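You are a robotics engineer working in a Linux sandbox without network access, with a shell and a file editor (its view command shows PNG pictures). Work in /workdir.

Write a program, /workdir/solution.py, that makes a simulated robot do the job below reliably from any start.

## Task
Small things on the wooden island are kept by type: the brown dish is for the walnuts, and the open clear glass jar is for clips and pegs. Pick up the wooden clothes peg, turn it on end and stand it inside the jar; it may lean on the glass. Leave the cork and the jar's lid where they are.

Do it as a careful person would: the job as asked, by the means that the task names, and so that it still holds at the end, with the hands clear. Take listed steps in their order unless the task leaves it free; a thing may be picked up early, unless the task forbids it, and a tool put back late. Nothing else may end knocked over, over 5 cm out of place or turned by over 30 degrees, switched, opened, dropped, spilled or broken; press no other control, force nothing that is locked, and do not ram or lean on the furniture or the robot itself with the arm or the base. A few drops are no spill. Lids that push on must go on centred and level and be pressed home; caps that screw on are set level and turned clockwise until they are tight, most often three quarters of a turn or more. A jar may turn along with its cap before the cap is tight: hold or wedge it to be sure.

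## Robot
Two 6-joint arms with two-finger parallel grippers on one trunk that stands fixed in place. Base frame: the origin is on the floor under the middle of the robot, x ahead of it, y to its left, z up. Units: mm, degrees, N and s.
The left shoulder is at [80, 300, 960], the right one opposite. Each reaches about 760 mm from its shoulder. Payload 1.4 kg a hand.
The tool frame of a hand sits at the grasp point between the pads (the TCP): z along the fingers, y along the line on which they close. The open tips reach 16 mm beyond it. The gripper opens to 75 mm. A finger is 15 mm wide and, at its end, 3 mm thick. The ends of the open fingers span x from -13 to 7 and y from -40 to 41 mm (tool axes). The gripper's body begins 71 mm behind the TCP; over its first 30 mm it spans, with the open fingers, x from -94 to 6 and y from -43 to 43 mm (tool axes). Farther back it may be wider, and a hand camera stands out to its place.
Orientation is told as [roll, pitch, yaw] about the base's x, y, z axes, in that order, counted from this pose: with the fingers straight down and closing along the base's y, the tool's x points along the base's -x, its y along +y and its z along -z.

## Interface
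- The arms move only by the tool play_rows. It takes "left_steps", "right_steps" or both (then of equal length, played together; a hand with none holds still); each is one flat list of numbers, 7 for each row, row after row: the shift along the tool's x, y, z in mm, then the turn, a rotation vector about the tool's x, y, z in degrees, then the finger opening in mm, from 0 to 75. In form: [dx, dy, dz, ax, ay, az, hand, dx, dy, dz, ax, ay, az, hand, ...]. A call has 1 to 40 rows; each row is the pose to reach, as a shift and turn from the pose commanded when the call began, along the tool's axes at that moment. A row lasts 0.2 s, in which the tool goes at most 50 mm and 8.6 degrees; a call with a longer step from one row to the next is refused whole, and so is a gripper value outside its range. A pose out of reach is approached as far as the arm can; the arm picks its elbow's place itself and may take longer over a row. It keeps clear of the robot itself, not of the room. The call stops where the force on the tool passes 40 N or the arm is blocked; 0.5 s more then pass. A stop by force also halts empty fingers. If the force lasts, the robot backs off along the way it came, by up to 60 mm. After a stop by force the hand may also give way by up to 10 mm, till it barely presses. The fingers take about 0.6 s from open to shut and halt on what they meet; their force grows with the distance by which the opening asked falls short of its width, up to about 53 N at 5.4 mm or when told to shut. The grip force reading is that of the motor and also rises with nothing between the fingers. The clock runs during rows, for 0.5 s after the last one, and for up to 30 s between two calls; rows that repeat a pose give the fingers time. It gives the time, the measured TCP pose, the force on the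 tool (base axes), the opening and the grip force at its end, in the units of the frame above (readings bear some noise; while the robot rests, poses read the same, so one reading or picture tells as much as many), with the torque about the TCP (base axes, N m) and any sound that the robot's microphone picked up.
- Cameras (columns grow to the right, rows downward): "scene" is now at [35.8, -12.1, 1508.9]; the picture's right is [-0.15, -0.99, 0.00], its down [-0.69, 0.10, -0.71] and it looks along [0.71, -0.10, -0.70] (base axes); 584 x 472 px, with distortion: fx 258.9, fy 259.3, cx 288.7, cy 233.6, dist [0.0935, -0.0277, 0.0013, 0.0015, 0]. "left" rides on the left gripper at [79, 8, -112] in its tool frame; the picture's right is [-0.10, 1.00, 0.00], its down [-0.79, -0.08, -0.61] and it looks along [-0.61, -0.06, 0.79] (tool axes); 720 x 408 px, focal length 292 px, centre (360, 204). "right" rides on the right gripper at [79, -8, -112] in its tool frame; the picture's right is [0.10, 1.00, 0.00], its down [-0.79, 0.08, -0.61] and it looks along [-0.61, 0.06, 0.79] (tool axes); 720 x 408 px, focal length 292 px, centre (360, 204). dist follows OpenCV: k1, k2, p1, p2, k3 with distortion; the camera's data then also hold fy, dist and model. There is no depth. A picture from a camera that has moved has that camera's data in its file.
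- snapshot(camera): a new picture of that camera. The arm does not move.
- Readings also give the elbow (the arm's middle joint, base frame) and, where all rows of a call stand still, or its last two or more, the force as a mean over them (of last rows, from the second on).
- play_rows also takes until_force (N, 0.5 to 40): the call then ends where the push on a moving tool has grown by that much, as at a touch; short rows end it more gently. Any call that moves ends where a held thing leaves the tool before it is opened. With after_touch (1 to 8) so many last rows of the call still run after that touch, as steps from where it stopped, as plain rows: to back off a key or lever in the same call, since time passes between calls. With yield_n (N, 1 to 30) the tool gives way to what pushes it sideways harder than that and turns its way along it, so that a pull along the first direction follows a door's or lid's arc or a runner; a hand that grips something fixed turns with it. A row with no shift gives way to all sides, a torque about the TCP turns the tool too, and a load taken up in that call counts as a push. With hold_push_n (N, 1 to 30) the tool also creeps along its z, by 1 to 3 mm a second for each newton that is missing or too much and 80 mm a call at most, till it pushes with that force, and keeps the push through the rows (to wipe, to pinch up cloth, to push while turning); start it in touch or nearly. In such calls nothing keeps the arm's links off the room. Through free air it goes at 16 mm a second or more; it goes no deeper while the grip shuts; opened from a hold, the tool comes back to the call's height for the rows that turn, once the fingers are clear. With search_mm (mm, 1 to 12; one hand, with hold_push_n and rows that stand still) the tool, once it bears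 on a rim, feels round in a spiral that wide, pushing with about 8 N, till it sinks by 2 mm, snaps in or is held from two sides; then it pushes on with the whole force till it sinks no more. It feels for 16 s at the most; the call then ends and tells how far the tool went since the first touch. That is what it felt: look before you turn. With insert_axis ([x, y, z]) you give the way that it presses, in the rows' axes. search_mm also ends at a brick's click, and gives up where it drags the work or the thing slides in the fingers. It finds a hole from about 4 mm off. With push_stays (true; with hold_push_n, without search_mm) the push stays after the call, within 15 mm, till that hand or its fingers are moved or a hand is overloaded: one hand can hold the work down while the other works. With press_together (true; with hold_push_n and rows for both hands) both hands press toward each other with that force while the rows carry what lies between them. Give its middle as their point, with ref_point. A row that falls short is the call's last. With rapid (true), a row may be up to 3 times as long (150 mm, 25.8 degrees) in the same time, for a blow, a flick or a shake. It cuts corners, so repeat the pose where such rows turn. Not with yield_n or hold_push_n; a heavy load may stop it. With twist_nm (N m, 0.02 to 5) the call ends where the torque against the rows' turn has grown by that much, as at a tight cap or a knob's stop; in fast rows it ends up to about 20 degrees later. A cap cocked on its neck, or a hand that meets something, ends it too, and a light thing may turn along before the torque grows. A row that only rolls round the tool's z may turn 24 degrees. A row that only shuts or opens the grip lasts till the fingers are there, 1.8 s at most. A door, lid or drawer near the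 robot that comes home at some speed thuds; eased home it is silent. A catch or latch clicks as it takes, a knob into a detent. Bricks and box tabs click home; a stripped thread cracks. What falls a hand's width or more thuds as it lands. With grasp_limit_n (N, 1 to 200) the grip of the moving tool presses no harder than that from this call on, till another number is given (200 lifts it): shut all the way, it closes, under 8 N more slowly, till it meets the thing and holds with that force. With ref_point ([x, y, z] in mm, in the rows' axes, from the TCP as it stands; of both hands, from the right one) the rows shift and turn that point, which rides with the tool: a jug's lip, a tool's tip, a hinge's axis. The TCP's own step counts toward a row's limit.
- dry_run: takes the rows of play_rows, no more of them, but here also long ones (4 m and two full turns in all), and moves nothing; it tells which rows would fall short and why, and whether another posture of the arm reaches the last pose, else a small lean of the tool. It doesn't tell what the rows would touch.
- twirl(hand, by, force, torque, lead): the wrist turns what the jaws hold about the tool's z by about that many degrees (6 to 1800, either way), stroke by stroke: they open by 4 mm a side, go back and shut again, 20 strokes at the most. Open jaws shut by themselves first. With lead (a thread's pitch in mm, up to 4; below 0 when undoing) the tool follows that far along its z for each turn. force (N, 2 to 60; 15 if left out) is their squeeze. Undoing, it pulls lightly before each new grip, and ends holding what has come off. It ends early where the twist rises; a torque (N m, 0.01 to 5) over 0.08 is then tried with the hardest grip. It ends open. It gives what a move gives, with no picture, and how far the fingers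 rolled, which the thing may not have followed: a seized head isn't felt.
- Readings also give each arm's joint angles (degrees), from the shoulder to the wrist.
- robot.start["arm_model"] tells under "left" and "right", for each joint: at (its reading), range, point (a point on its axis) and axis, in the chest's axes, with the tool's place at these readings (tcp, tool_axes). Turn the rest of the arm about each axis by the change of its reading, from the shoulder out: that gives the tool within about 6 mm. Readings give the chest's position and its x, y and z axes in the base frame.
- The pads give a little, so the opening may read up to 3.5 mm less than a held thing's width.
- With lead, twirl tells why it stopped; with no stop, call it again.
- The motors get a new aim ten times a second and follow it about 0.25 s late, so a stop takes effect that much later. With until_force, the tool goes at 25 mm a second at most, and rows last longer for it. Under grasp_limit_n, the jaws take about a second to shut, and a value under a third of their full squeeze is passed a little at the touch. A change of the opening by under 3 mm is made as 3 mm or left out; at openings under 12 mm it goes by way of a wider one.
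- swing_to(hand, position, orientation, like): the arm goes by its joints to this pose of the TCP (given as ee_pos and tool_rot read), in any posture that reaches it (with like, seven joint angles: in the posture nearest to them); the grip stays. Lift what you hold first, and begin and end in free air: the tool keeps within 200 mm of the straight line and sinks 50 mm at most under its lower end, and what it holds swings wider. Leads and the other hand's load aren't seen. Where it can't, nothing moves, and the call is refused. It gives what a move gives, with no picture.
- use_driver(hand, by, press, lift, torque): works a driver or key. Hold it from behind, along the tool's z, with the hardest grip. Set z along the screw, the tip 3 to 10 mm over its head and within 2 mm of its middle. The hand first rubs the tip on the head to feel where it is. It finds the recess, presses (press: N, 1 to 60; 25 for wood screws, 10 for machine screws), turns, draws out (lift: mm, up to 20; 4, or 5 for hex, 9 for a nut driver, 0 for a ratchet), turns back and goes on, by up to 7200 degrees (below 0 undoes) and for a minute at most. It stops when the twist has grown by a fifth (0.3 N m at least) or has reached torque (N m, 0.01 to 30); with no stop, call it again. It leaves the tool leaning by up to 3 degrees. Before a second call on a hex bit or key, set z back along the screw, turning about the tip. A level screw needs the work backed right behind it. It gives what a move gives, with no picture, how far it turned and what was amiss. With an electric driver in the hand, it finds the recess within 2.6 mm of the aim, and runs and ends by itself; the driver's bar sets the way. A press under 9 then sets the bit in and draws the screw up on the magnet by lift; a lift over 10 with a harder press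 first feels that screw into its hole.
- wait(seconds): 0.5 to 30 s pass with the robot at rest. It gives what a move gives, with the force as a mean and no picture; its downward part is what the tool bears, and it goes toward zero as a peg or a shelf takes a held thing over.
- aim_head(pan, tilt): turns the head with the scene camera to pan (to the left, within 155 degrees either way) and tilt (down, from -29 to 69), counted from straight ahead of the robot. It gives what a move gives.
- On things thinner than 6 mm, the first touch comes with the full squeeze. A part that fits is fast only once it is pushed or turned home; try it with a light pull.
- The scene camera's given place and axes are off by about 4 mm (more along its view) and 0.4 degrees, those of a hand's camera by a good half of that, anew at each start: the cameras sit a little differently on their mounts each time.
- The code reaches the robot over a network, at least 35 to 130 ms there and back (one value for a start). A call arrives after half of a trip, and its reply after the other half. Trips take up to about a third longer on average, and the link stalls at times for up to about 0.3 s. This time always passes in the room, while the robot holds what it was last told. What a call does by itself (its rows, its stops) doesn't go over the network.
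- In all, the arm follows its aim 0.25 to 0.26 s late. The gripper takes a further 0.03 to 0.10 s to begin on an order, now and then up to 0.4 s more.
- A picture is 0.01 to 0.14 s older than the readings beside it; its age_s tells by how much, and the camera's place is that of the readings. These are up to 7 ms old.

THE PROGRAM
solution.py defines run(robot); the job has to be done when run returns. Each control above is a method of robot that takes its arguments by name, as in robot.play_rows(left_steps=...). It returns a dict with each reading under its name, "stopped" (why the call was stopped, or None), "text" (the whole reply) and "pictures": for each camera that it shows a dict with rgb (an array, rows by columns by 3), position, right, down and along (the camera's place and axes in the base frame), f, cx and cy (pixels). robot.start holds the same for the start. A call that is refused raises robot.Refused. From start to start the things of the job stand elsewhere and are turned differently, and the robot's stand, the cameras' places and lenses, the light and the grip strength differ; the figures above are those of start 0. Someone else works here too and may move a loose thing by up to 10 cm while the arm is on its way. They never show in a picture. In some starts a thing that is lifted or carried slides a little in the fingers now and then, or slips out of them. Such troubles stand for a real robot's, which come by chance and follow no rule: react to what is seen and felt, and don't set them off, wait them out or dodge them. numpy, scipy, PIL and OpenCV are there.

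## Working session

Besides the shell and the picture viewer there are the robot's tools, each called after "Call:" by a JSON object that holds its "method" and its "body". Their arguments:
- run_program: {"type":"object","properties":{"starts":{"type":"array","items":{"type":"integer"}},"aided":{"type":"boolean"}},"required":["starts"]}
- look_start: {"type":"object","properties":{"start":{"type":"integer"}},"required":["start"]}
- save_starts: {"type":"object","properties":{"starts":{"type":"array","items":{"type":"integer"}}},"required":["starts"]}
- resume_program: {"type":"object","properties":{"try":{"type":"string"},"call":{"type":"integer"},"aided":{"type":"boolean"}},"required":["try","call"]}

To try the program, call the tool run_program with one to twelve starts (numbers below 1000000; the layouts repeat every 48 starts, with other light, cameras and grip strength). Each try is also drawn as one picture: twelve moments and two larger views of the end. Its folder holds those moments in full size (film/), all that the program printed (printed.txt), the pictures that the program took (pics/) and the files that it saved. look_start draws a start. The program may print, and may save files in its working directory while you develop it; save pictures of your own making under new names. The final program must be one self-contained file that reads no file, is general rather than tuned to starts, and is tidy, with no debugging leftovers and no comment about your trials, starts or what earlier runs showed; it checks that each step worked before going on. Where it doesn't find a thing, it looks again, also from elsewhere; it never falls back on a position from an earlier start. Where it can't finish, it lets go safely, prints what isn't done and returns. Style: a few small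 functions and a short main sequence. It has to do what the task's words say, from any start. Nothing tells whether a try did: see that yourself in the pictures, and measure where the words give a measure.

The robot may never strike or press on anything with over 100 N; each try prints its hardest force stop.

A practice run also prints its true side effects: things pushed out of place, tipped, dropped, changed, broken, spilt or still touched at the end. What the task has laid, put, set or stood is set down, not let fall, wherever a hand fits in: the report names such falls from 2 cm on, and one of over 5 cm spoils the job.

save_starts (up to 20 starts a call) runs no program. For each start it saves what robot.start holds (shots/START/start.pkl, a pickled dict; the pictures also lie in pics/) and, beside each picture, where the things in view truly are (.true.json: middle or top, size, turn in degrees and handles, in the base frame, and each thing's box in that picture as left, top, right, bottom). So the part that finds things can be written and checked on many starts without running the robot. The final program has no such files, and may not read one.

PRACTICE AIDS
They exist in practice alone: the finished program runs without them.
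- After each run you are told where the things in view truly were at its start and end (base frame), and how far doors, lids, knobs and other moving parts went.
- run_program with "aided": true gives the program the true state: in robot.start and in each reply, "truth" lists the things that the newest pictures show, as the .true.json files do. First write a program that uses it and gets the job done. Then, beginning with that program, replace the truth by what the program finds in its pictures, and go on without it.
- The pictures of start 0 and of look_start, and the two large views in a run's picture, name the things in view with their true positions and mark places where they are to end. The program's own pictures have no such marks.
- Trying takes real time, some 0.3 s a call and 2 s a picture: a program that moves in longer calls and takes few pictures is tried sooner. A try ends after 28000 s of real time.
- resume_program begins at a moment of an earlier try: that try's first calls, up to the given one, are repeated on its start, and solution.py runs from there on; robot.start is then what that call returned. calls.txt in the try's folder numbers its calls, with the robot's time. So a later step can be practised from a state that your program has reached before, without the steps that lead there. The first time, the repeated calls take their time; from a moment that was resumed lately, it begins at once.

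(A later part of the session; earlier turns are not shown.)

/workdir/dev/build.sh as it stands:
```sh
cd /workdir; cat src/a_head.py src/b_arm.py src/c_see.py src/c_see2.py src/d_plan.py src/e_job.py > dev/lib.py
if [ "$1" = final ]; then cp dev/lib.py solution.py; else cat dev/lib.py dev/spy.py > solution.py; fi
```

```bash
cd /workdir && cat src/a_head.py src/b_arm.py
```

```text
"""Stand the wooden clothes peg on end inside the glass jar.

The jar is deeper than the peg is long, so the fingers must hold the peg by one end, with the hand
tilted, and follow it into the mouth. Where the peg lies so that no arm can take it that way, it is
first laid down at a free spot where one can. Units: mm and degrees, in the base frame.
"""
from collections import namedtuple
from contextlib import suppress
from functools import partial
from itertools import product
from operator import itemgetter

import cv2
import numpy as np
from scipy import ndimage
from scipy.spatial.transform import Rotation

UP = np.array([0., 0., 1.])
TABLE, TABLE_THICKNESS, TABLE_WIDTH = 920., 42., 936.  # the island's top
MIDDLE = np.array([620., 0., TABLE])  # of what the two arms reach of it
CRUISE = TABLE + 185  # the hand travels at this height or above
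PEG_LENGTH = 72.
JAR_HEIGHT, JAR_FLOOR, JAR_RADIUS = 89., 4., 33.
JAR_RINGS = [(27., 87.7, 1), (27.5, 82.8, 0.5), (28., 77.8, 0.7), (28.2, 4., 1)]  # pale rings: radius, height, weight

TIP = np.array([0., 0., 16.])  # middle of the fingertips, tool frame
TIP_CORNER = np.array([6., 0., 16.])  # their corner on the camera's side, which goes deepest into the jar
CAMERA = np.array([79., 0., -112.])
SIGHT = np.array([-0.28, 0., 0.96])  # from the camera to the middle of what the fingers leave free of its picture
END_GRIP = 13.  # length of the peg that is left behind that corner
OPEN, AJAR, SQUEEZE = 36., 19., 25.
ATTEMPTS = 15
JOINT_LOW = np.array([-148, -88, 22, -88, 2, -112])
JOINT_HIGH = np.array([173, 118, 175, 88, 178, 112])
FRICTION = np.array([0.25, 0.45, 0.25, 0.3, 0.3, 0.3])  # how far each joint trails its aim
PARKED = (0, -12, 72, 82, 75, -90)  # joint angles with the hand out of the scene camera's view

CELL = 2.
MAP_X, MAP_Y = np.arange(240, 1000, CELL), np.arange(-520, 520, CELL)
MAP = np.stack(np.meshgrid(MAP_X, MAP_Y, [TABLE], indexing='ij'), -1)[:, :, 0]
HEADINGS = np.arange(0, 180, 6)

Scene = namedtuple('Scene', 'picture island clutter jar peg heading', defaults=(np.zeros(3), None, None))
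Island = namedtuple('Island', 'front axes')  # middle of the top's short edge; x runs along the grain
Shape = namedtuple('Shape', 'points tangents weights faces')
Way = namedtuple('Way', 'cost direction tilt forward depth')
Grasp = namedtuple('Grasp', 'hand turn skew tilt lean offset')


class Setback(Exception):
    """A step did not work; the job goes on from a fresh look at the table."""


# ---------------------------------------------------------------- arm geometry

def euler(order, *angles):
    angles = np.stack(np.broadcast_arrays(*angles), -1)
    matrices = Rotation.from_euler(order, angles.reshape(-1, len(order)), degrees=True).as_matrix()
    return matrices.reshape(angles.shape[:-1] + (3, 3))


def unit(vectors):
    return vectors / np.maximum(np.linalg.norm(vectors, axis=-1, keepdims=True), 1e-9)


def placed(points, position, axes):
    """Points of a body at each of the given poses."""
    return position[..., None, :] + points @ np.swapaxes(axes, -1, -2)


def tool_axes(heading, tilt, lean=0):
    """Fingers down and tool x along the heading, then tilted towards the heading and leaned across it."""
    return euler('ZXY', heading, lean, -np.asarray(tilt)) * [1, -1, -1]


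def shoulder(side):
    return np.array([60., 300. * side, 960.])


def tool_pose(side, joints):
    swing, lift, elbow, bend, yaw, roll = np.moveaxis(joints, -1, 0)
    fore = lift + elbow - 90
    links = ((0, [20, 0, 0]), (lift, [0, 0, 264]), (fore, [245, 0, 60]), (fore + bend, [74, 0, 0]))
    wrist = shoulder(side) + sum(euler('ZY', -side * swing, pitch) @ link for pitch, link in links)
    axes = euler('ZYZ', -side * swing, fore + bend, side * (yaw - 90)) @ euler('YZ', 90, -side * roll)
    return wrist + axes @ [44, 0, 166.3], axes


def joints_for(side, position, axes):
    """Elbow-up joint angles for tool poses; a pose that is too far gets a straight elbow."""
    wrist = position - axes @ [44, 0, 166.3] - shoulder(side)
    swing = np.degrees(np.arctan2(wrist[..., 1], wrist[..., 0]))
    local = euler('Z', -swing) @ axes
    pitch = np.arctan2(-local[..., 2, 2], local[..., 0, 2])
    yaw = np.arcsin(np.clip(local[..., 1, 2], -1, 1))
    roll = np.arctan2(local[..., 1, 0], local[..., 1, 1])
    out = np.hypot(wrist[..., 0], wrist[..., 1]) - 20 - 74 * np.cos(pitch)
    rise = wrist[..., 2] + 74 * np.sin(pitch)
    upper, fore = 264, np.hypot(245, 60)
    fold = np.arccos(np.clip((out ** 2 + rise ** 2 - upper ** 2 - fore ** 2) / (2 * upper * fore), -1, 1))
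    lift = np.arctan2(out, rise) - np.arctan2(fore * np.sin(fold), upper + fore * np.cos(fold))
    elbow = fold + np.arctan2(60, 245)
    angles = [lift, elbow, pitch - lift - elbow + np.pi / 2, np.pi / 2 + side * yaw, -side * roll]
    return np.stack([-side * swing, *np.degrees(angles)], -1)


def spare(side, position, axes):
    """Degrees left to the nearest joint limit; below zero the pose is out of reach."""
    joints = joints_for(side, position, axes)
    return np.minimum(joints - JOINT_LOW, JOINT_HIGH - joints).min(-1)


def raised(side, joints):
    """A posture over the given one in which the hand is clear of the things on the table."""
    position, axes = tool_pose(side, np.array(joints, float))
    position[2] = max(position[2], CRUISE)
    joints = np.clip(joints_for(side, position, axes), JOINT_LOW + 8, JOINT_HIGH - 4)
    while tool_pose(side, joints)[0][2] < CRUISE - 1 and joints[1] > -40:
        joints[1] -= 1
    return joints


class Hand:
    """One arm with its gripper and camera. Every move starts from the measured pose."""

    def __init__(self, robot, name):
        self.robot, self.name, self.side = robot, name, 1 if name == 'left' else -1
        self.state, self.opening, self.drag, self.partner = robot.start, 75., np.zeros(6), None

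    def read(self, key):
        return np.array(self.state[f'{self.name}_{key}'])

    def pose(self):
        return self.read('ee_pos'), euler('xyz', *self.read('tool_rot')) * [-1, 1, -1]

    def holds_peg(self):
        return self.opening == 0 and 7 < self.read('grip_width') < 16

    def send(self, shifts, turns, **options):
        rows = np.column_stack([shifts, turns, np.full(len(shifts), self.opening)])
        steps = np.vstack([rows, rows[-1]]).ravel().tolist()
        try:
            self.state = self.robot.play_rows(**{f'{self.name}_steps': steps}, **options)
        except self.robot.Refused as refusal:
            raise Setback(f'a move of the {self.name} arm was refused: {refusal}') from refusal
        if self.state['stopped']:
            self.drag = np.zeros(6)
            raise Setback(f'the {self.name} arm was stopped: {self.state["stopped"]}')

    def follow(self, path, step, joint_step):
        """Follow a dense path of postures in rows of that size. Each joint's aim leads by what friction holds back."""
        positions, axes = tool_pose(self.side, path)
        effort = np.maximum.reduce([np.linalg.norm(np.diff(positions, axis=0), axis=1) / step,
                                    np.linalg.norm(np.diff(axes, axis=0), axis=(1, 2)) / 0.13,
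                                    np.abs(np.diff(path, axis=0)).max(1) / joint_step]).cumsum()
        postures = path[[0, *np.searchsorted(effort, np.linspace(0, effort[-1], int(effort[-1]) + 2)[1:-1]) + 1, -1]]
        drags = [self.drag]
        for change in np.diff(postures, axis=0):
            drags.append(np.clip(drags[-1] + 4 * change, -FRICTION, FRICTION))
        positions, axes = tool_pose(self.side, postures + drags)
        self.drag = drags[-1]
        for first in range(0, len(postures) - 1, 38):
            part = slice(first + 1, first + 39)
            turns = Rotation.from_matrix(axes[first].T @ axes[part]).as_rotvec(degrees=True)
            self.send((positions[part] - positions[first]) @ axes[first], turns)

    def line(self, position, axes, step=15.):
        here, facing = self.pose()
        share = np.linspace(0, 1, 400)[:, None]
        turned = Rotation.from_rotvec(share * Rotation.from_matrix(axes @ facing.T).as_rotvec()).as_matrix() @ facing
        self.follow(joints_for(self.side, here + share * (position - here), turned), step, 2)

    def settle(self, position, axes, within=2.5, step=15.):
        """Go straight to a pose, and again if the arm comes to rest off it."""
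        for _ in range(3):
            here, facing = self.pose()
            if np.abs(facing - axes).max() > 0.05 or np.linalg.norm(here - position) > within:
                self.line(position, axes, step)

    def travel(self, goal):
        """Go by the joints to another posture, over the top of the things on the table."""
        start = np.delete(self.read('joint angles'), 2)
        if np.abs(start - goal).max() > 3:
            stations = [start, raised(self.side, start), raised(self.side, goal), np.array(goal, float)]
            self.follow(np.vstack([np.linspace(a, b, 200) for a, b in zip(stations, stations[1:])]), 30, 6)

    def park(self):
        self.opening = 75.
        self.travel(PARKED)

    def go(self, position, axes):
        """Travel to a pose, with the other arm out of the way."""
        self.partner.park()
        self.travel(joints_for(self.side, position, axes))

    def grip(self, opening):
        self.opening = opening
        self.send(*np.zeros((2, 1, 3)), grasp_limit_n=SQUEEZE)

    def touch_down(self, seconds):
        """Let the hand creep down until it rests lightly on the table."""
        self.send(*np.zeros((2, int(seconds * 5), 3)), hold_push_n=3, insert_axis=(-UP @ self.pose()[1]).tolist())

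    def look(self):
        """A picture by the hand's camera, with a mask of what the fingers leave free."""
        picture = self.robot.snapshot(camera=self.name)['pictures'][self.name]
        free, gap = np.ones(picture['rgb'].shape[:2], np.float32), self.read('grip_width') / 2
        finger = np.array([(x, gap + out, z) for z in (17, -60) for x in (7, z - 24) for out in (-1, 4 + (16 - z) / 3)])
        for y in (-1, 1):
            corners = project(picture, placed(finger * [1, y, 1], *self.pose()))
            cv2.fillConvexPoly(free, cv2.convexHull(np.int32(corners)), 0)
        return dict(picture, free=cv2.erode(free, np.ones((5, 5))))
```

```bash
cd /workdir && cat src/c_see.py
```

```text
# ---------------------------------------------------------------- pictures

def project(picture, points):
    offset = points - picture['position']
    depth = np.maximum(offset @ picture['along'], 1.)
    x, y = offset @ picture['right'] / depth, offset @ picture['down'] / depth
    if 'dist' in picture:
        k1, k2, p1, p2, k3 = picture['dist']
        r2 = np.minimum(x * x + y * y, 3.)
        stretch = 1 + r2 * (k1 + r2 * (k2 + r2 * k3))
        x, y = (x * stretch + 2 * p1 * x * y + p2 * (r2 + 2 * x * x),
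                y * stretch + 2 * p2 * x * y + p1 * (r2 + 2 * y * y))
    pixels = [picture['f'] * x + picture['cx'], picture.get('fy', picture['f']) * y + picture['cy']]
    return np.stack(pixels, -1).astype(np.float32)


def blur(image, sigma):
    return cv2.GaussianBlur(image, (0, 0), sigma)


def slopes(image):
    return cv2.Sobel(image, -1, 1, 0) / 8, cv2.Sobel(image, -1, 0, 1) / 8


def from_above(picture, height=0.):
    """The picture's log colours, drawn on the map of the table at that height."""
    colours = np.log(picture['rgb'].astype(np.float32) + 10)
    pixels = project(picture, MAP + height * UP)
    return cv2.remap(colours, pixels, None, cv2.INTER_CUBIC, borderMode=cv2.BORDER_REPLICATE)


def inland(island, points):
    """How far inside the edges of the island's top the points lie."""
    local = (points - island.front) @ island.axes
    return np.minimum(local[..., 0], TABLE_WIDTH / 2 - np.abs(local[..., 1]))


def without_streaks(image, direction):
    """A map less whatever runs on in that direction."""
    ends = np.int32(np.round([25 - 25 * direction[::-1], 25 + 25 * direction[::-1]]))
    return image - ndimage.median_filter(image, footprint=cv2.line(np.zeros((51, 51), np.uint8), *ends, 1))


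def clutter_map(picture, island, known=()):
    """From 0 to 1: where things show, apart from the known ones. Grain and reflections have no corners."""
    slope = np.dstack(slopes(blur(from_above(picture) @ np.float32([0.45, 0.35, 0.2]), 1.2))[::-1])
    strong = np.sqrt(blur(np.square(slope).sum(2), 3))
    grain, cross = np.float32(island.axes[:2, :2].T)
    across, along = without_streaks(slope @ cross, grain), without_streaks(slope @ grain, cross)
    a, b, c = blur(across ** 2, 4), blur(across * along, 4), blur(along ** 2, 4)
    corners = np.sqrt(np.maximum((a + c) / 2 - np.hypot((a - c) / 2, b), 0))
    clutter = np.clip(np.maximum((corners - 0.011) / 0.010, (strong - 0.045) / 0.03), 0, 1)
    clutter[inland(island, MAP) < 16] = 0
    for *ends, width in known:
        cells = [(behind(picture['position'], end) - MAP[0, 0])[1::-1] / CELL for end in ends]
        cv2.line(clutter, *np.int32(cells), 0, int(width / CELL))
    return cv2.dilate(clutter, cv2.getStructuringElement(cv2.MORPH_ELLIPSE, (13, 13)))


def behind(eye, points):
    """The places on the table that the points hide from the eye."""
    return eye + (points - eye) * (eye[2] - TABLE) / (eye[2] - points[..., 2:])
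```

```bash
cd /workdir && cat src/c_see2.py src/d_plan.py
```

```text
# ---------------------------------------------------------------- matching shapes to pictures

def wire_frame(lines, spacing=7):
    """Points and tangents along polylines, with each point's weight and the two faces that meet there."""
    rows = []
    for corners, weight, *faces in lines:
        for a, b in zip(np.array(corners[:-1], float), np.array(corners[1:], float)):
            count = int(np.linalg.norm(b - a) / spacing) + 1
            rows += [(a + (b - a) * (k + 0.5) / count, unit(b - a), weight, faces) for k in range(count)]
    return Shape(*(np.float32(column) for column in zip(*rows)))


def circle(x, z, radius, count):
    return [(x + radius * np.cos(a), radius * np.sin(a), z) for a in np.linspace(0, 2 * np.pi, count + 1)]


def peg_shape():
    """The peg's edges about its middle: x points to the jaws, z along the spring. No edge runs past the ends."""
    lines = []
    for up in (-1, 1):
        z, side = 5 * up, (0, 0, up)
        coil, wire = circle(-1.6, 5.6 * up, 3.1, 8), np.array([(2, 3.4, 5.6), (14, 6.2, 5.6)]) * [1, up, up]
        lines += [(coil, 2, side, side), (wire, 1, side, side), ([(18, 0, z), (34, 0, z)], 1, side, side),
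                  ([(36, -5, z), (36, 5, z)], 4, side, (1, 0, 0)), ([(37.5, 0, z), (40, 0, z)], -1.5, side, side)]
        for y in (-1, 1):
            flank = (0, y, 0)
            lines += [([(x, 5.9 * y, z) for x in (-36, -34, 32, 34)], 1, side, flank),
                      ([(-36, 5 * y, z), (-34, 4.7 * y, z), (-6, y, z)], 1, side, side),
                      ([(7, 0.7 * y, z), (11.3, 2.7 * y, z), (16, 0.7 * y, z)], 2, side, side)]
            lines += [([(end * x, 5.5 * y, z) for x in (37, 38, 40)], -1.5, side, flank) for end in (-1, 1)]
    for y in (-1, 1):
        lines += [([(x, 6 * y, -5), (x, 6 * y, 5)], 1, (0, y, 0), (x / 36, 0, 0)) for x in (-36, 15.5, 35.5)]
    return wire_frame(lines)


def jar_shape():
    """The jar's pale rings about the middle of its mouth; the glass hides none of them."""
    return wire_frame([(circle(0, height - JAR_HEIGHT, radius, 32), weight, (-1, 0, 0), UP)
                       for radius, height, weight in JAR_RINGS])


def island_shape():
    """The edges at the near end of the island's top, about the middle of its short side."""
    ends = np.array([(0, -TABLE_WIDTH / 2, 0), (0, TABLE_WIDTH / 2, 0)])
    lines = [(ends, 1), (ends - TABLE_THICKNESS * UP, 2), *(([end, end + (900, 0, 0)], 1) for end in ends)]
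    return wire_frame([(*line, UP, UP) for line in lines], spacing=30)


PEG, JAR, ISLAND = peg_shape(), jar_shape(), island_shape()
PEG_STEPS, JAR_STEPS, ISLAND_STEPS = (1.5, 1.5, 1.5, 2, 2, 2, 0), (2, 2, 2, 1.5, 1.5), (15, 15, 2)


def line_field(picture, cosine, sine, strength):
    """For each pixel: the doubled angle of the line through it, as a vector up to 1 long, and whether it is seen."""
    return np.dstack([cosine, sine, strength]) * (picture.get('free', 1) / strength)[..., None]


def edge_field(picture):
    x, y = slopes(blur(np.log(picture['rgb'].astype(np.float32) + 20), 0.8))
    xx, xy, yy = (blur(term.mean(2), 0.7) for term in (x * x, x * y, y * y))
    return line_field(picture, yy - xx, -2 * xy, xx + yy + 0.012 ** 2)


def ring_field(picture, distance):
    """Pale lines as thick as the jar's rings are at that distance."""
    sigma = float(max(0.9, 0.9 * picture['f'] / distance))
    blue = blur(picture['rgb'][..., 2].astype(np.float32), sigma)
    xx, xy, yy = (cv2.Sobel(blue, -1, *orders) * sigma ** 2 / 4 for orders in ((2, 0), (1, 1), (0, 2)))
    pale = xx + yy < 0
    return line_field(picture, (xx - yy) * pale, 2 * xy * pale, np.hypot(xx - yy, 2 * xy) + 3)


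def match(picture, field, shape, position, axes):
    """How well the shape's visible lines lie on those of the field at each pose, up to 1."""
    if len(position) > 1000:
        halves = zip(np.array_split(position, 2), np.array_split(axes, 2))
        return np.concatenate([match(picture, field, shape, *half) for half in halves])
    position, axes = np.float32(position), np.float32(axes)
    points = placed(shape.points, position, axes)
    pixels = project(picture, points)
    run = project(picture, points + shape.tangents @ np.swapaxes(axes, 1, 2)) - pixels
    x, y = run[..., 0], run[..., 1]
    seen = cv2.remap(field, pixels, None, cv2.INTER_LINEAR)
    agreement = (seen[..., 0] * (x * x - y * y) + seen[..., 1] * 2 * x * y) / (x * x + y * y + 0.01)
    to_camera = np.einsum('ni,nij->nj', unit(picture['position'] - position), axes)
    weights = shape.weights * np.clip(4 * (to_camera @ np.swapaxes(shape.faces, 0, 1).swapaxes(1, 2)).max(0), 0, 1)
    agreement = np.maximum(agreement, np.where(shape.weights < 0, 0, -1))
    return (agreement * weights).sum(1) / ((weights.clip(0) * (0.25 + 0.75 * seen[..., 2])).sum(1) + 10)


def fit(picture, field, shape, poses, spread, steps):
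    """The best score and pose of a shape, by a random search over the deviations that `poses` turns into poses."""
    def rate(guesses):
        squares = np.square(guesses / spread)
        return match(picture, soft, shape, *poses(guesses)) - 0.004 * squares.sum(1) - (squares > 9).any(1)

    random = np.random.default_rng(0)
    soft, guesses = blur(field, 1.5), random.normal(size=(40000, len(spread))) * spread
    for count, size in ((1000, 1), (300, 0.7), (150, 0.4), (100, 0.2), (50, 0.1)):
        guesses = guesses[np.argsort(-rate(guesses))[:count]]
        soft = blur(field, 0.4 + size)
        scores = rate(guesses)
        for _ in range(24):
            a, b = random.choice(guesses, (2, count))
            jumps = np.where(random.random((count, 1)) < 0.5, a - b, random.normal(size=a.shape) * steps * size)
            jumps *= random.random((count, 1))
            trials = rate(guesses + jumps)
            guesses, scores = guesses + jumps * (trials > scores)[:, None], np.maximum(trials, scores)
    return scores.max(), *(part[scores.argmax()] for part in poses(guesses))


def fit_peg(pictures, pivot, axes, spread, lever=0.):
    """Score, middle and direction of the peg, which may be shifted along these axes and turned about the pivot.

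    Its middle lies `lever` along x from the pivot, and either end may be the jaws. Seen on its plain back it
    has few edges and fits more easily, so that score is docked. Several pictures are for a held
    peg, which keeps its place in them while the background changes.
    """
    def poses(roll, guess):
        turned = axes @ euler('ZYX', *guess[:, 3:6].T)
        centre = pivot + guess[:, :3] @ axes.T + lever * turned[..., 0]
        return centre, turned @ euler('ZX', 180 * (guess[:, 6] > 0), roll)

    field, fits = np.mean([edge_field(picture) for picture in pictures], 0), []
    for roll, docked in ((0, 0), (90, 0.1)):
        score, centre, found = fit(pictures[-1], field, PEG, partial(poses, roll), (*spread, 1), PEG_STEPS)
        fits.append((score - docked, centre, found[:, 0] * np.sign(found[:, 0] @ axes[:, 0])))
    return max(fits, key=itemgetter(0))


def fit_jar(picture, mouth, spread):
    """Score and place of the middle of the jar's mouth."""
    def poses(guess):
        return mouth + guess[:, :3], euler('XY', *guess[:, 3:].T)

    field = ring_field(picture, np.linalg.norm(mouth - picture['position']))
    return fit(picture, field, JAR, poses, (spread, spread, min(spread, 14), 3, 3), JAR_STEPS)[:2]


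def fit_island(picture):
    """The island's place and turn by the scene camera; its top lies under the middle of the arms' reach."""
    def poses(guess):
        axes = euler('Z', guess[:, 2])
        return MIDDLE + (guess[:, :1] - 260) * axes[..., 0] + guess[:, 1:2] * axes[..., 1], axes

    score, front, axes = fit(picture, edge_field(picture), ISLAND, poses, (85, 150, 45), ISLAND_STEPS)
    if score < 0.3:
        raise Setback('the island is not to be seen')
    return Island(front, axes)


def jar_scores(picture):
    """For each place on the map: how much the scene camera's picture looks like the jar standing there."""
    mouths = (MAP[::2, ::2] + JAR_HEIGHT * UP).reshape(-1, 3)
    scores = match(picture, ring_field(picture, 750), JAR, mouths, np.tile(np.eye(3), (len(mouths), 1, 1)))
    return cv2.resize(scores.reshape(MAP[::2, ::2].shape[:2]), MAP.shape[1::-1])


def peg_scores(picture, island):
    """For each heading and place on the map: how much it looks like a dark, busy bar amid plain wood."""
    grey = from_above(picture, 5) @ np.float32([0.5, 0.35, 0.15])
    fine, coarse = blur(grey, 0.7), blur(grey, 2)
    dark = cv2.morphologyEx(fine, cv2.MORPH_BLACKHAT, cv2.getStructuringElement(cv2.MORPH_ELLIPSE, (15, 15)))
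    busy = blur(0.3 * dark + 3 * np.abs(fine - coarse), 2)
    free = picture.get('free', np.ones(picture['rgb'].shape[:2]))
    seen = cv2.remap(free, project(picture, MAP + 5 * UP), None, cv2.INTER_NEAREST) > 0
    wood = np.median(grey[seen & (inland(island, MAP) > 0) & (np.linalg.norm(MAP - MIDDLE, axis=-1) < 280)])
    unlike_wood = np.where(seen, busy + np.maximum(wood - 0.4 - coarse, 0), 1)
    bar, around = [(x, 0) for x in range(-26, 27, 13)], [(-54, 0), (54, 0), *product(range(-40, 41, 20), (-22, 22))]
    scores = []
    for turn in euler('Z', HEADINGS)[:, :2, :2]:
        on, off = (np.stack([np.roll(image, -np.int32(np.round(turn @ point / CELL)), (0, 1)) for point in points])
                   for image, points in ((busy, bar), (unlike_wood, around)))
        on, off = on.min(0) + on.mean(0), off.max(0) + off.mean(0)
        scores.append((on - off) / (on + off + 0.12))
    return np.array(scores)


def peaks(scene, scores, count):
    """The cells of the map within the arms' reach that have the highest scores, some way apart."""
    in_reach = (inland(scene.island, MAP) > 0) & (MAP[..., 0] < 850) & (np.abs(MAP[..., 1]) < 420)
    cells = np.argwhere(in_reach & (scores == ndimage.maximum_filter(scores, 31)))
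    return [tuple(cell) for cell in cells[np.argsort(-scores[tuple(cells.T)])[:count]]]


# ---------------------------------------------------------------- choosing poses

def hand_outline():
    """Points on the outside of the fingers, the gripper's body, the wrist and the camera (tool frame)."""
    fingers = [(x, y * (OPEN / 2 + 2 + (16 - z) * (0.3 if x > 0 else 0.15)), z) for z in range(16, -69, -14)
               for x in (6, (z - 17) / 2, z - 23) for y in (-1, 1)]
    body = product((-94, -69, -44, -19, 6), (-43, -21, 0, 21, 43), (-71, -101))
    wrist = [(-44 + 36 * np.cos(a), 36 * np.sin(a), z) for a in np.arange(8) * np.pi / 4 for z in (-135, -170, -205)]
    camera = product((30, 50, 70, 96), (-20, 0, 20), (-106, -126))
    return np.array([*fingers, *body, *wrist, *camera], float)


HAND = hand_outline()
WOBBLE = 0.08 * np.linalg.norm(HAND - TIP, axis=1)  # how far each point may lie from where it is read


def azimuth(vector):
    return np.degrees(np.arctan2(vector[..., 1], vector[..., 0]))


def outward(side, position):
    return unit((position - shoulder(side)) * [1, 1, 0])


def clutter_at(scene, points):
    return ndimage.map_coordinates(scene.clutter, np.moveaxis((points - MAP[0, 0])[..., :2], -1, 0) / CELL, order=0)


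def risk(scene, position, axes):
    """The cost of coming near things at each pose; about 200 where the hand may well touch one.

    A point is blocked where the scene camera saw a thing both in its direction and on the table under it.
    """
    points = placed(HAND, position, axes) - WOBBLE[:, None] * UP
    blocked = np.minimum(clutter_at(scene, points), clutter_at(scene, behind(scene.picture['position'], points)))
    from_jar = np.linalg.norm((points - scene.jar)[..., :2], axis=-1) - JAR_RADIUS - WOBBLE
    from_jar = np.maximum(from_jar, points[..., 2] - TABLE - JAR_HEIGHT).min(-1)
    danger = np.maximum.reduce([blocked.max(-1) * (0.8 + 3 * blocked.mean(-1)), 1 - from_jar / 20,
                                (TABLE + 2 - points[..., 2].min(-1)) / 8 - 0.5]).clip(0)
    return 50 * danger + 150 * danger ** 3


def view_pose(scene, hand, target, nearest):
    """How poor the best view of the target by the hand's camera is, and the pose for it."""
    tilt, distance = np.array(list(product(range(5, 60, 3), range(nearest, 700, 20)))).T
    axes = tool_axes(azimuth(shoulder(hand.side) - target), -tilt)
    position = target - distance[:, None] * (axes @ SIGHT) - axes @ CAMERA
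    usable = (spare(hand.side, position, axes) > 6) & (position[:, 2] > CRUISE - 10)
    cost = np.where(usable, distance + 2 * np.abs(tilt - 15) + 3 * risk(scene, position, axes), np.inf)
    return cost.min(), position[cost.argmin()], axes[cost.argmin()]


def mouth_pose(side, direction, target, point, least_tilt):
    """The steepest pose, tilted that way, that brings a point of the tool to the target; and its tilt."""
    tilts = np.arange(least_tilt, 96)
    axes = tool_axes(direction + 180, -tilts)
    position = target - axes @ point
    room = spare(side, position, axes)
    best = np.argmax(np.minimum(room, 8))
    return position[best], axes[best], tilts[best] if room[best] > 0 else np.inf


def way_in(scene, hand):
    """The hand's best way into the jar: the fingertips' corner ends that far past the mouth's middle and that deep."""
    ways = [Way(np.inf, 0, 45, 0, 0)]
    for aside, forward in product(range(-32, 33, 8), (8, 0, -8, -16)):
        direction = azimuth(scene.jar - shoulder(hand.side)) + aside
        target = scene.jar + euler('Z', direction) @ [forward, 0, JAR_HEIGHT - 4]
        position, axes, tilt = mouth_pose(hand.side, direction, target, TIP_CORNER, 45)
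        if np.isfinite(tilt):
            depth = (forward + 20) / np.tan(np.radians(tilt)) - 3.5
            near = risk(scene._replace(jar=np.zeros(3)), position - (depth - 4) * UP, axes)
            ways.append(Way(2.5 * (25 - depth) + abs(aside) / 3 + near, direction, tilt, forward, depth))
    return min(ways)


def grasp_pose(grasp, centre, heading):
    """The tool's pose with the fingertips on the table, on both sides of the peg."""
    axes = tool_axes(heading + grasp.turn + grasp.skew, grasp.tilt, grasp.lean)
    along = euler('Z', heading + grasp.turn)[..., 0]
    rise = 6.5 * np.abs(axes[..., 2, 0]) + OPEN / 2 * np.abs(axes[..., 2, 1])
    return centre + np.asarray(grasp.offset)[..., None] * along + rise[..., None] * UP - axes @ TIP, axes


def hover_over(side, position, height=60.):
    """A place above the given one; high up and far out it lies nearer the shoulder, to stay within reach."""
    far = np.clip(np.linalg.norm(position - shoulder(side), axis=-1, keepdims=True) - 380, 0, 140)
    return position + height * UP - far * max(height - 16, 0) / 176 * outward(side, position)


def grasp_cost(scene, grasp, centre, heading):
    """How awkward each grasp is; infinite where it is out of reach."""
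    side = grasp.hand.side
    position, axes = grasp_pose(grasp, centre, heading)
    hover = hover_over(side, position)
    room = np.minimum.reduce([spare(side, p, axes) for p in (position, position + 14 * UP, hover)])
    cost, usable = np.full(room.shape, np.inf), room > 2
    if usable.any():
        near = np.max([risk(scene, p[usable], axes[usable]) for p in (position, hover, hover + 40 * UP)], 0)
        elbow = joints_for(side, (position + 20 * UP + 12 * outward(side, position))[usable], axes[usable])[:, 2]
        cost[usable] = near + 2 * np.maximum(10 - room[usable], 0) + 1.5 * np.maximum(38 - elbow, 0)
    return cost + np.abs(grasp.lean) + np.square(grasp.lean) / 20 + np.square(grasp.skew) / 50


def end_grasps(scene, hand, skews, leans, less_tilts):
    """The hand's grasps at the peg's ends, and how awkward each is at the jar."""
    way = way_in(scene, hand)
    tilt = np.clip(92 - way.tilt - way.forward, 10, 30)
    turn, skew, less, lean = np.array(list(product((0, 180), skews, less_tilts, leans))).T
    offset = np.full(len(turn), END_GRIP - 5 - PEG_LENGTH / 2)
    return Grasp(hand, turn, skew, tilt - less, lean, offset), way.cost + less + np.abs(skew) / 2


def middle_grasps(hand):
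    choices = product((0, 180), range(-36, 37, 9), range(-50, 31, 5), range(-18, 19, 6), range(-24, 25, 8))
    grasps = Grasp(hand, *np.array(list(choices)).T)
    return grasps, np.square(grasps.tilt + 5) / 120 + np.square(grasps.offset) / 30


def cheapest(scene, grasps, extra):
    """The cost of the best of the given grasps, and that grasp."""
    cost = grasp_cost(scene, grasps, scene.peg, scene.heading) + extra
    return cost.min(), Grasp(grasps.hand, *(values[cost.argmin()] for values in grasps[1:]))


def choose_spot(scene, hands, grasp):
    """Cost, place and heading for laying the held peg down so that it can be taken by its end, or brought nearer."""
    x, y, heading = np.array(list(product(range(330, 660, 20), range(-260, 301, 20), range(0, 360, 12)))).T
    spots = np.column_stack([x, y, np.full(len(x), TABLE)])
    safe = inland(scene.island, spots) > 45
    spots, heading = spots[safe], heading[safe]
    cost = grasp_cost(scene, grasp._replace(skew=0), spots, heading) + np.linalg.norm(spots - scene.peg, axis=1) / 40
    cost += np.maximum(100 - inland(scene.island, spots), 0) / 8
    for along in np.linspace(-0.6, 0.6, 5) * PEG_LENGTH:
        point = spots + along * euler('Z', heading)[..., 0]
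        cost += 60 * clutter_at(scene, point) + 60 * (np.linalg.norm(point - scene.jar, axis=1) < JAR_RADIUS + 45)
    keep = np.argsort(cost)[:1500]
    spots, heading, cost, onward = spots[keep], heading[keep], cost[keep], [np.full(len(keep), 999.)]
    for hand in hands:
        grasps, extra = end_grasps(scene, hand, (0,), (-4, 0, 4), (0,))
        reach = spots - shoulder(hand.side)
        askew = np.abs(np.sin(np.radians(azimuth(reach) - heading)))
        beyond = spots + 12 * unit(reach)
        onward.append(extra[0] + grasp_cost(scene, grasps, beyond[:, None], heading[:, None]).min(1))
        onward.append(extra[0] + np.linalg.norm(reach, axis=1) / 8 + 30 * askew)
    cost += np.min(onward, 0)
    return cost.min(), spots[cost.argmin()], heading[cost.argmin()]


def choose_grasp(scene, hands, detour):
    """The best grasp, and where to lay the peg down with it: nowhere, if it is one at the peg's end."""
    options = []
    for hand in hands:
        at_ends = end_grasps(scene, hand, range(-20, 21, 5), range(-8, 9, 4), (0, 4, 8))
        options.append((*cheapest(scene, *at_ends), None))
        cost, grasp = cheapest(scene, *middle_grasps(hand))
        if np.isfinite(cost):
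            onward, *spot = choose_spot(scene, hands, grasp)
            options.append((cost + onward + detour, grasp, spot))
    cost, grasp, spot = min(options, key=itemgetter(0))
    if cost > 900:
        raise Setback('no arm has a way to the peg')
    return grasp, spot
```

```bash
cd /workdir && cat src/e_job.py
```

```text
# ---------------------------------------------------------------- finding the things

def look_over(scene, hands, scores, height):
    """Show the likeliest places, and then the rest of the table, to the camera of whichever hand sees them better."""
    grid = np.array(list(product((400, 570, 740), (0, 190, -190), [TABLE])))
    for place in [MAP[cell] for cell in peaks(scene, scores, 4)] + list(grid[inland(scene.island, grid) > 0]):
        views = [view_pose(scene, hand, place + height * UP, 280) for hand in hands]
        best = np.argmin([view[0] for view in views])
        if np.isfinite(views[best][0]):
            hands[best].go(*views[best][1:])
            yield place, hands[best].look()


def survey(robot, hands):
    """A fresh look at the table with the hands out of the way: its edges, what stands on it, and the jar."""
    for hand in hands:
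        hand.park()
    robot.aim_head(pan=0, tilt=48)
    overview = robot.snapshot(camera='scene')['pictures']['scene']
    island = fit_island(overview)
    scene = Scene(overview, island, clutter_map(overview, island))
    for place, picture in look_over(scene, hands, jar_scores(overview), 40):
        score, mouth = fit_jar(picture, place + JAR_HEIGHT * UP, 35)
        if score > 0.3:
            return scene._replace(jar=np.append(mouth[:2], TABLE))
    raise Setback('the jar is not to be seen')


def sightings(scene, picture):
    """Score, middle and heading of whatever could be the peg in a hand's picture."""
    bars = peg_scores(picture, scene.island)
    for cell in peaks(scene, bars.max(0), 3):
        bar = bars[:, cell[0], cell[1]]
        from_camera, from_jar = np.linalg.norm(MAP[cell] - [picture['position'], scene.jar], axis=1)
        if from_camera < 520 and from_jar > 25 and bar.max() > 0.25:
            axes = euler('Z', HEADINGS[bar.argmax()])
            score, centre, direction = fit_peg([picture], MAP[cell] + 5 * UP, axes, (6, 6, 7, 7, 3, 3))
            yield score + bar.max(), centre, azimuth(direction)


def find_peg(scene, hands):
    """The scene with the peg in it. A hand's camera knows the peg best, the scene camera its place."""
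    bars, found = peg_scores(scene.picture, scene.island), []
    for _, picture in look_over(scene, hands, bars.max(0), 0):
        found += sightings(scene, picture)
        if any(score > 1.02 for score, *_ in found):
            break
    score, centre, heading = max(found, key=itemgetter(0), default=(0, None, None))
    if score < 0.9:
        raise Setback('the peg is not to be seen')
    askew = (HEADINGS - heading + 90) % 180 - 90
    bars -= np.square(askew / 35)[:, None, None] + np.square((MAP - centre)[..., :2] / 90).sum(-1)
    turn, *cell = np.unravel_index(bars.argmax(), bars.shape)
    peg, heading = MAP[tuple(cell)], heading + askew[turn] / 2
    half = euler('Z', heading)[:, 0] * PEG_LENGTH / 2
    known = (peg - half, peg + half, 64), (scene.jar, scene.jar + JAR_HEIGHT * UP, 110)
    return scene._replace(peg=peg, heading=heading, clutter=clutter_map(scene.picture, scene.island, known))


def view_jar(scene, hand):
    """From two places, with the jar beside the fingers: a picture, and the jar's score and mouth in it."""
    mouth = scene.jar + JAR_HEIGHT * UP
    for aside in (-55, 55):
        target = mouth + aside * np.cross(UP, outward(hand.side, mouth)) - 40 * UP
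        hand.go(*view_pose(scene, hand, target, 250)[1:])
        picture = hand.look()
        yield picture, *fit_jar(picture, mouth, 14)


def standing_score(picture, mouth):
    """How much a picture looks like the peg on end behind the glass; the jar's own rings don't count."""
    free = picture['free'].copy()
    for pixel in np.int32(project(picture, mouth + JAR.points)):
        cv2.circle(free, pixel, 4, 0, -1)
    upright = euler('ZY', azimuth(mouth - picture['position']), -90)
    middle = mouth + (JAR_FLOOR + PEG_LENGTH / 2 - JAR_HEIGHT) * UP
    return fit_peg([dict(picture, free=free)], middle, upright, (2, 3.5, 6, 4, 10, 15))[0]


def peg_in_jar(scene, first):
    """Whether two pictures show the peg standing in the jar. If one hand sees too little, the other looks too."""
    scores = []
    for hand in (first, first.partner):
        scores += [standing_score(picture, mouth) for picture, score, mouth in view_jar(scene, hand) if score > 0.3]
        if sum(sorted(scores)[-2:]) > 0.6:
            return True
    return False


# ---------------------------------------------------------------- the steps of the job

def approach(hand, position, axes):
    hover = hover_over(hand.side, position)
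    hand.go(hover, axes)
    hand.settle(hover, axes, within=8)


def back_off(hand):
    here, facing = hand.pose()
    hand.line(here + 14 * UP, facing)
    hand.line(hover_over(hand.side, here), facing)


def pick_up(scene, grasp):
    """Close in on the peg by the hand's camera, grip it and lift it."""
    hand, centre, heading = grasp.hand, scene.peg + 5 * UP, scene.heading
    hand.opening = OPEN
    approach(hand, *grasp_pose(grasp, scene.peg, heading))
    for lift, spread, least in ((30, (14, 14, 7, 7, 3, 3), 0.35), (16, (6, 5, 5, 4, 3, 3), 0.25)):
        score, centre, direction = fit_peg([hand.look()], centre, euler('Z', heading), spread)
        if score < least or np.linalg.norm((centre - scene.peg)[:2]) > 40:
            raise Setback('the peg is not where it was')
        heading = azimuth(direction)
        position, axes = grasp_pose(grasp, centre - 5 * UP, heading)
        hand.settle(hover_over(hand.side, position, lift), axes)
    hand.touch_down(2.4)
    hand.grip(AJAR + abs(grasp.skew) / 4)
    hand.touch_down(0.8)
    hand.grip(0)
    if not hand.holds_peg():
        hand.grip(OPEN)
    back_off(hand)
    if not hand.holds_peg():
        raise Setback('the fingers missed the peg')


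def lay_down(grasp, spot, heading):
    """Set the held peg down on the table; a stop on the way doesn't make the hand let go of it in the air."""
    hand = grasp.hand
    position, axes = grasp_pose(grasp._replace(skew=0), spot, heading)
    for _ in range(4):
        if not hand.holds_peg():
            return
        with suppress(Setback):
            approach(hand, position, axes)
            hand.settle(position + 26 * UP, axes, within=5)
            break
    with suppress(Setback):
        hand.touch_down(3.4)
    hand.grip(OPEN)
    back_off(hand)


def held_foot(grasp, pictures):
    """Where the held peg's free end is in the tool frame. It counts as swivelled only if that fits clearly better."""
    here, facing = grasp.hand.pose()
    tilt = np.radians(grasp.tilt)
    pivot = here + facing @ (TIP + [0, 0, 6.5 * np.tan(tilt) - 5.5 / np.cos(tilt)])
    axes = facing @ euler('Y', -grasp.tilt) * [1, -1, -1]
    firm, swivelled = (fit_peg(pictures, pivot, axes, (5, 1.5, 1.5, 5, pitch, 6), 30) for pitch in (2, 15))
    score, centre, direction = swivelled if swivelled[0] > firm[0] + 0.04 else firm
    if score < 0.35:
        raise Setback('the peg is not to be seen in the fingers')
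    return (centre + direction * PEG_LENGTH / 2 - here) @ facing


def bring_to_jar(scene, grasp):
    """Carry the peg up to the jar, and tell where its foot and the jar's mouth are."""
    pictures, scores, mouths = zip(*view_jar(scene, grasp.hand))
    mouths = [mouth for score, mouth in zip(scores, mouths) if score > max(0.3, 0.7 * max(scores))]
    if not mouths or np.ptp(mouths, axis=0).max() > 18:
        raise Setback('the jar is not where it was')
    return held_foot(grasp, pictures), np.mean(mouths, 0)


def stand_in_jar(hand, way, foot, mouth):
    """Lead the peg's foot through the mouth, follow it with the fingertips and let go just over the floor."""
    ahead = euler('Z', way.direction)[:, 0]
    hang = tool_axes(way.direction + 180, -way.tilt) @ (foot - TIP_CORNER)
    if np.linalg.norm((hang + way.forward * ahead)[:2]) > 17 or hang[2] > -44:
        raise Setback('the peg has shifted in the fingers')
    depth = min(way.depth, JAR_HEIGHT - JAR_FLOOR + hang[2] - 1)

    def pose(share, forward, height):
        point = foot + share * (TIP_CORNER - foot)
        return mouth_pose(hand.side, way.direction, mouth + forward * ahead + height * UP, point, way.tilt)[:2]

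    hand.go(*pose(0, -25, 30))
    hand.settle(*pose(0, 0, 16), within=3, step=10)
    hand.settle(*pose(0.6, way.forward / 2, 0), within=4, step=6)
    score, mouth = fit_jar(hand.look(), mouth, 6)
    if score < 0.27:
        raise Setback('the jar is not round the peg')
    hand.settle(*pose(1, way.forward, -depth), within=3, step=4)
    hand.grip(AJAR)
    hand.line(*pose(1, way.forward - 12, 14), step=6)
    hand.line(*pose(1, -50, 45))


def put_peg_in_jar(robot, hands):
    """Work in rounds, each from a fresh look at the table, until the peg is seen standing in the jar."""
    carrier = None
    for attempt in range(ATTEMPTS):
        try:
            scene = survey(robot, hands)
            if carrier and peg_in_jar(scene, carrier):
                return True
            scene, carrier = find_peg(scene, hands), None
            grasp, spot = choose_grasp(scene, hands, detour=25 + 10 * attempt)
            try:
                pick_up(scene, grasp)
                if spot is None:
                    foot, mouth = bring_to_jar(scene, grasp)
                    carrier = grasp.hand
                    stand_in_jar(carrier, way_in(scene, carrier), foot, mouth)
            finally:
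                lay_down(grasp, *(spot or (scene.peg, scene.heading)))
        except Setback as setback:
            print(f'Looking again, since {setback}.')
    return False


def run(robot):
    left, right = Hand(robot, 'left'), Hand(robot, 'right')
    left.partner, right.partner = right, left
    done = put_peg_in_jar(robot, (left, right))
    for hand in (left, right):
        with suppress(Setback):
            hand.park()
    print('The peg stands in the jar.' if done else 'Not done: the peg was not seen standing in the jar.')
```

```bash
cd /workdir && sh dev/build.sh && cat dev/spy.py && cat dev/sum.sh && ls runs | tail -5
```

```text
# ---- development logging
import pickle, time
LOG=[]; TRUTH={}; TXT=open('log.txt','w'); np.set_printoptions(precision=1,suppress=True,linewidth=200)
def say(*a): print(*a,file=TXT,flush=True)
def note(r):
    for t in r.get('truth',[]):
        if 'centre' in t: TRUTH[t['name']]=t
        elif 'top' in t: TRUTH['goal']=t
def tp():
    t=TRUTH.get('clothes peg'); return t and (t['centre'],t['yaw'],t['tilt'],t['foot_top_z'])
class Spy:
    def __init__(s,robot): s.robot=robot; s.start=robot.start; s.Refused=robot.Refused; note(s.start); s.n=0
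    def __getattr__(s,n):
        def f(**kw):
            r=getattr(s.robot,n)(**kw); note(r); s.n+=1
            if n=='play_rows':
                h='left' if 'left_steps' in kw else 'right'; rows=kw[h+'_steps']
                say(f"  #{s.n} {r['clock']} {h[0]} n{len(rows)//7} {'T' if 'hold_push_n' in kw else 'd'}{np.linalg.norm(rows[-7:-4]):.0f}",r[h+'_ee_pos'],r[h+'_ft_force'],r[h+'_grip_width'],np.round(r[h+'_joint angles']).astype(int),(r['stopped'] or '')[:70])
            return r
        return f
def wrap(name,show):
    f=globals()[name]
    def g(*a,**k):
        try: r=f(*a,**k)
        except Setback as e: say('SETBACK in',name,e); raise
        show(r,*a); return r
    globals()[name]=g
def keep(name,r,a): LOG.append(dict(tag=name,args=a,out=r,truth=dict(TRUTH))); return len(LOG)-1
wrap('fit_peg',lambda r,*a: say(' fit_peg',keep('peg',r,a),a[3][:2],'%.2f'%r[0],r[1],'az %.0f el %.0f'%(azimuth(r[2]),np.degrees(np.arcsin(r[2][2]))),'|',tp()))
wrap('fit_jar',lambda r,*a: say(' fit_jar',keep('jar',r,a),a[2],'%.2f'%r[0],r[1],'|',TRUTH.get('goal',{}).get('top')))
wrap('find_peg',lambda r,*a: say('FOUND',keep('scene',tuple(r),None),r.peg,'%.0f'%r.heading,r.jar,'|',tp()))
wrap('choose_grasp',lambda r,*a: say('GRASP',r[0].hand.name,np.array(r[0][1:]),r[1] and (r[1][0],float(r[1][1])),np.array(way_in(a[0],r[0].hand))))
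wrap('held_foot',lambda r,*a: say('FOOT',r))
wrap('peg_in_jar',lambda r,*a: say('INJAR',r,tp()))
for _n in ('pick_up','bring_to_jar','stand_in_jar','survey'): wrap(_n,lambda r,*a,_n=_n: say('done',_n))
_s=sightings
def sightings(*a):
    r=list(_s(*a)); say(' sightings',[('%.2f'%q[0],q[1][:2].round()) for q in r]); return r
_run=run
def run(robot):
    try: _run(Spy(robot))
    finally: pickle.dump(LOG,open('log.pkl','wb'))
for d in /workdir/runs/$1_start*; do echo "== ${d##*start}"; grep -E "^(${2:-GRASP|FOOT|INJAR|SETBACK})" $d/log.txt | sed 's/np.float64//g; s/array//g; s/  */ /g' | cut -c1-130; done
023_start37
023_start38
023_start39
023_start40
023_start41
```

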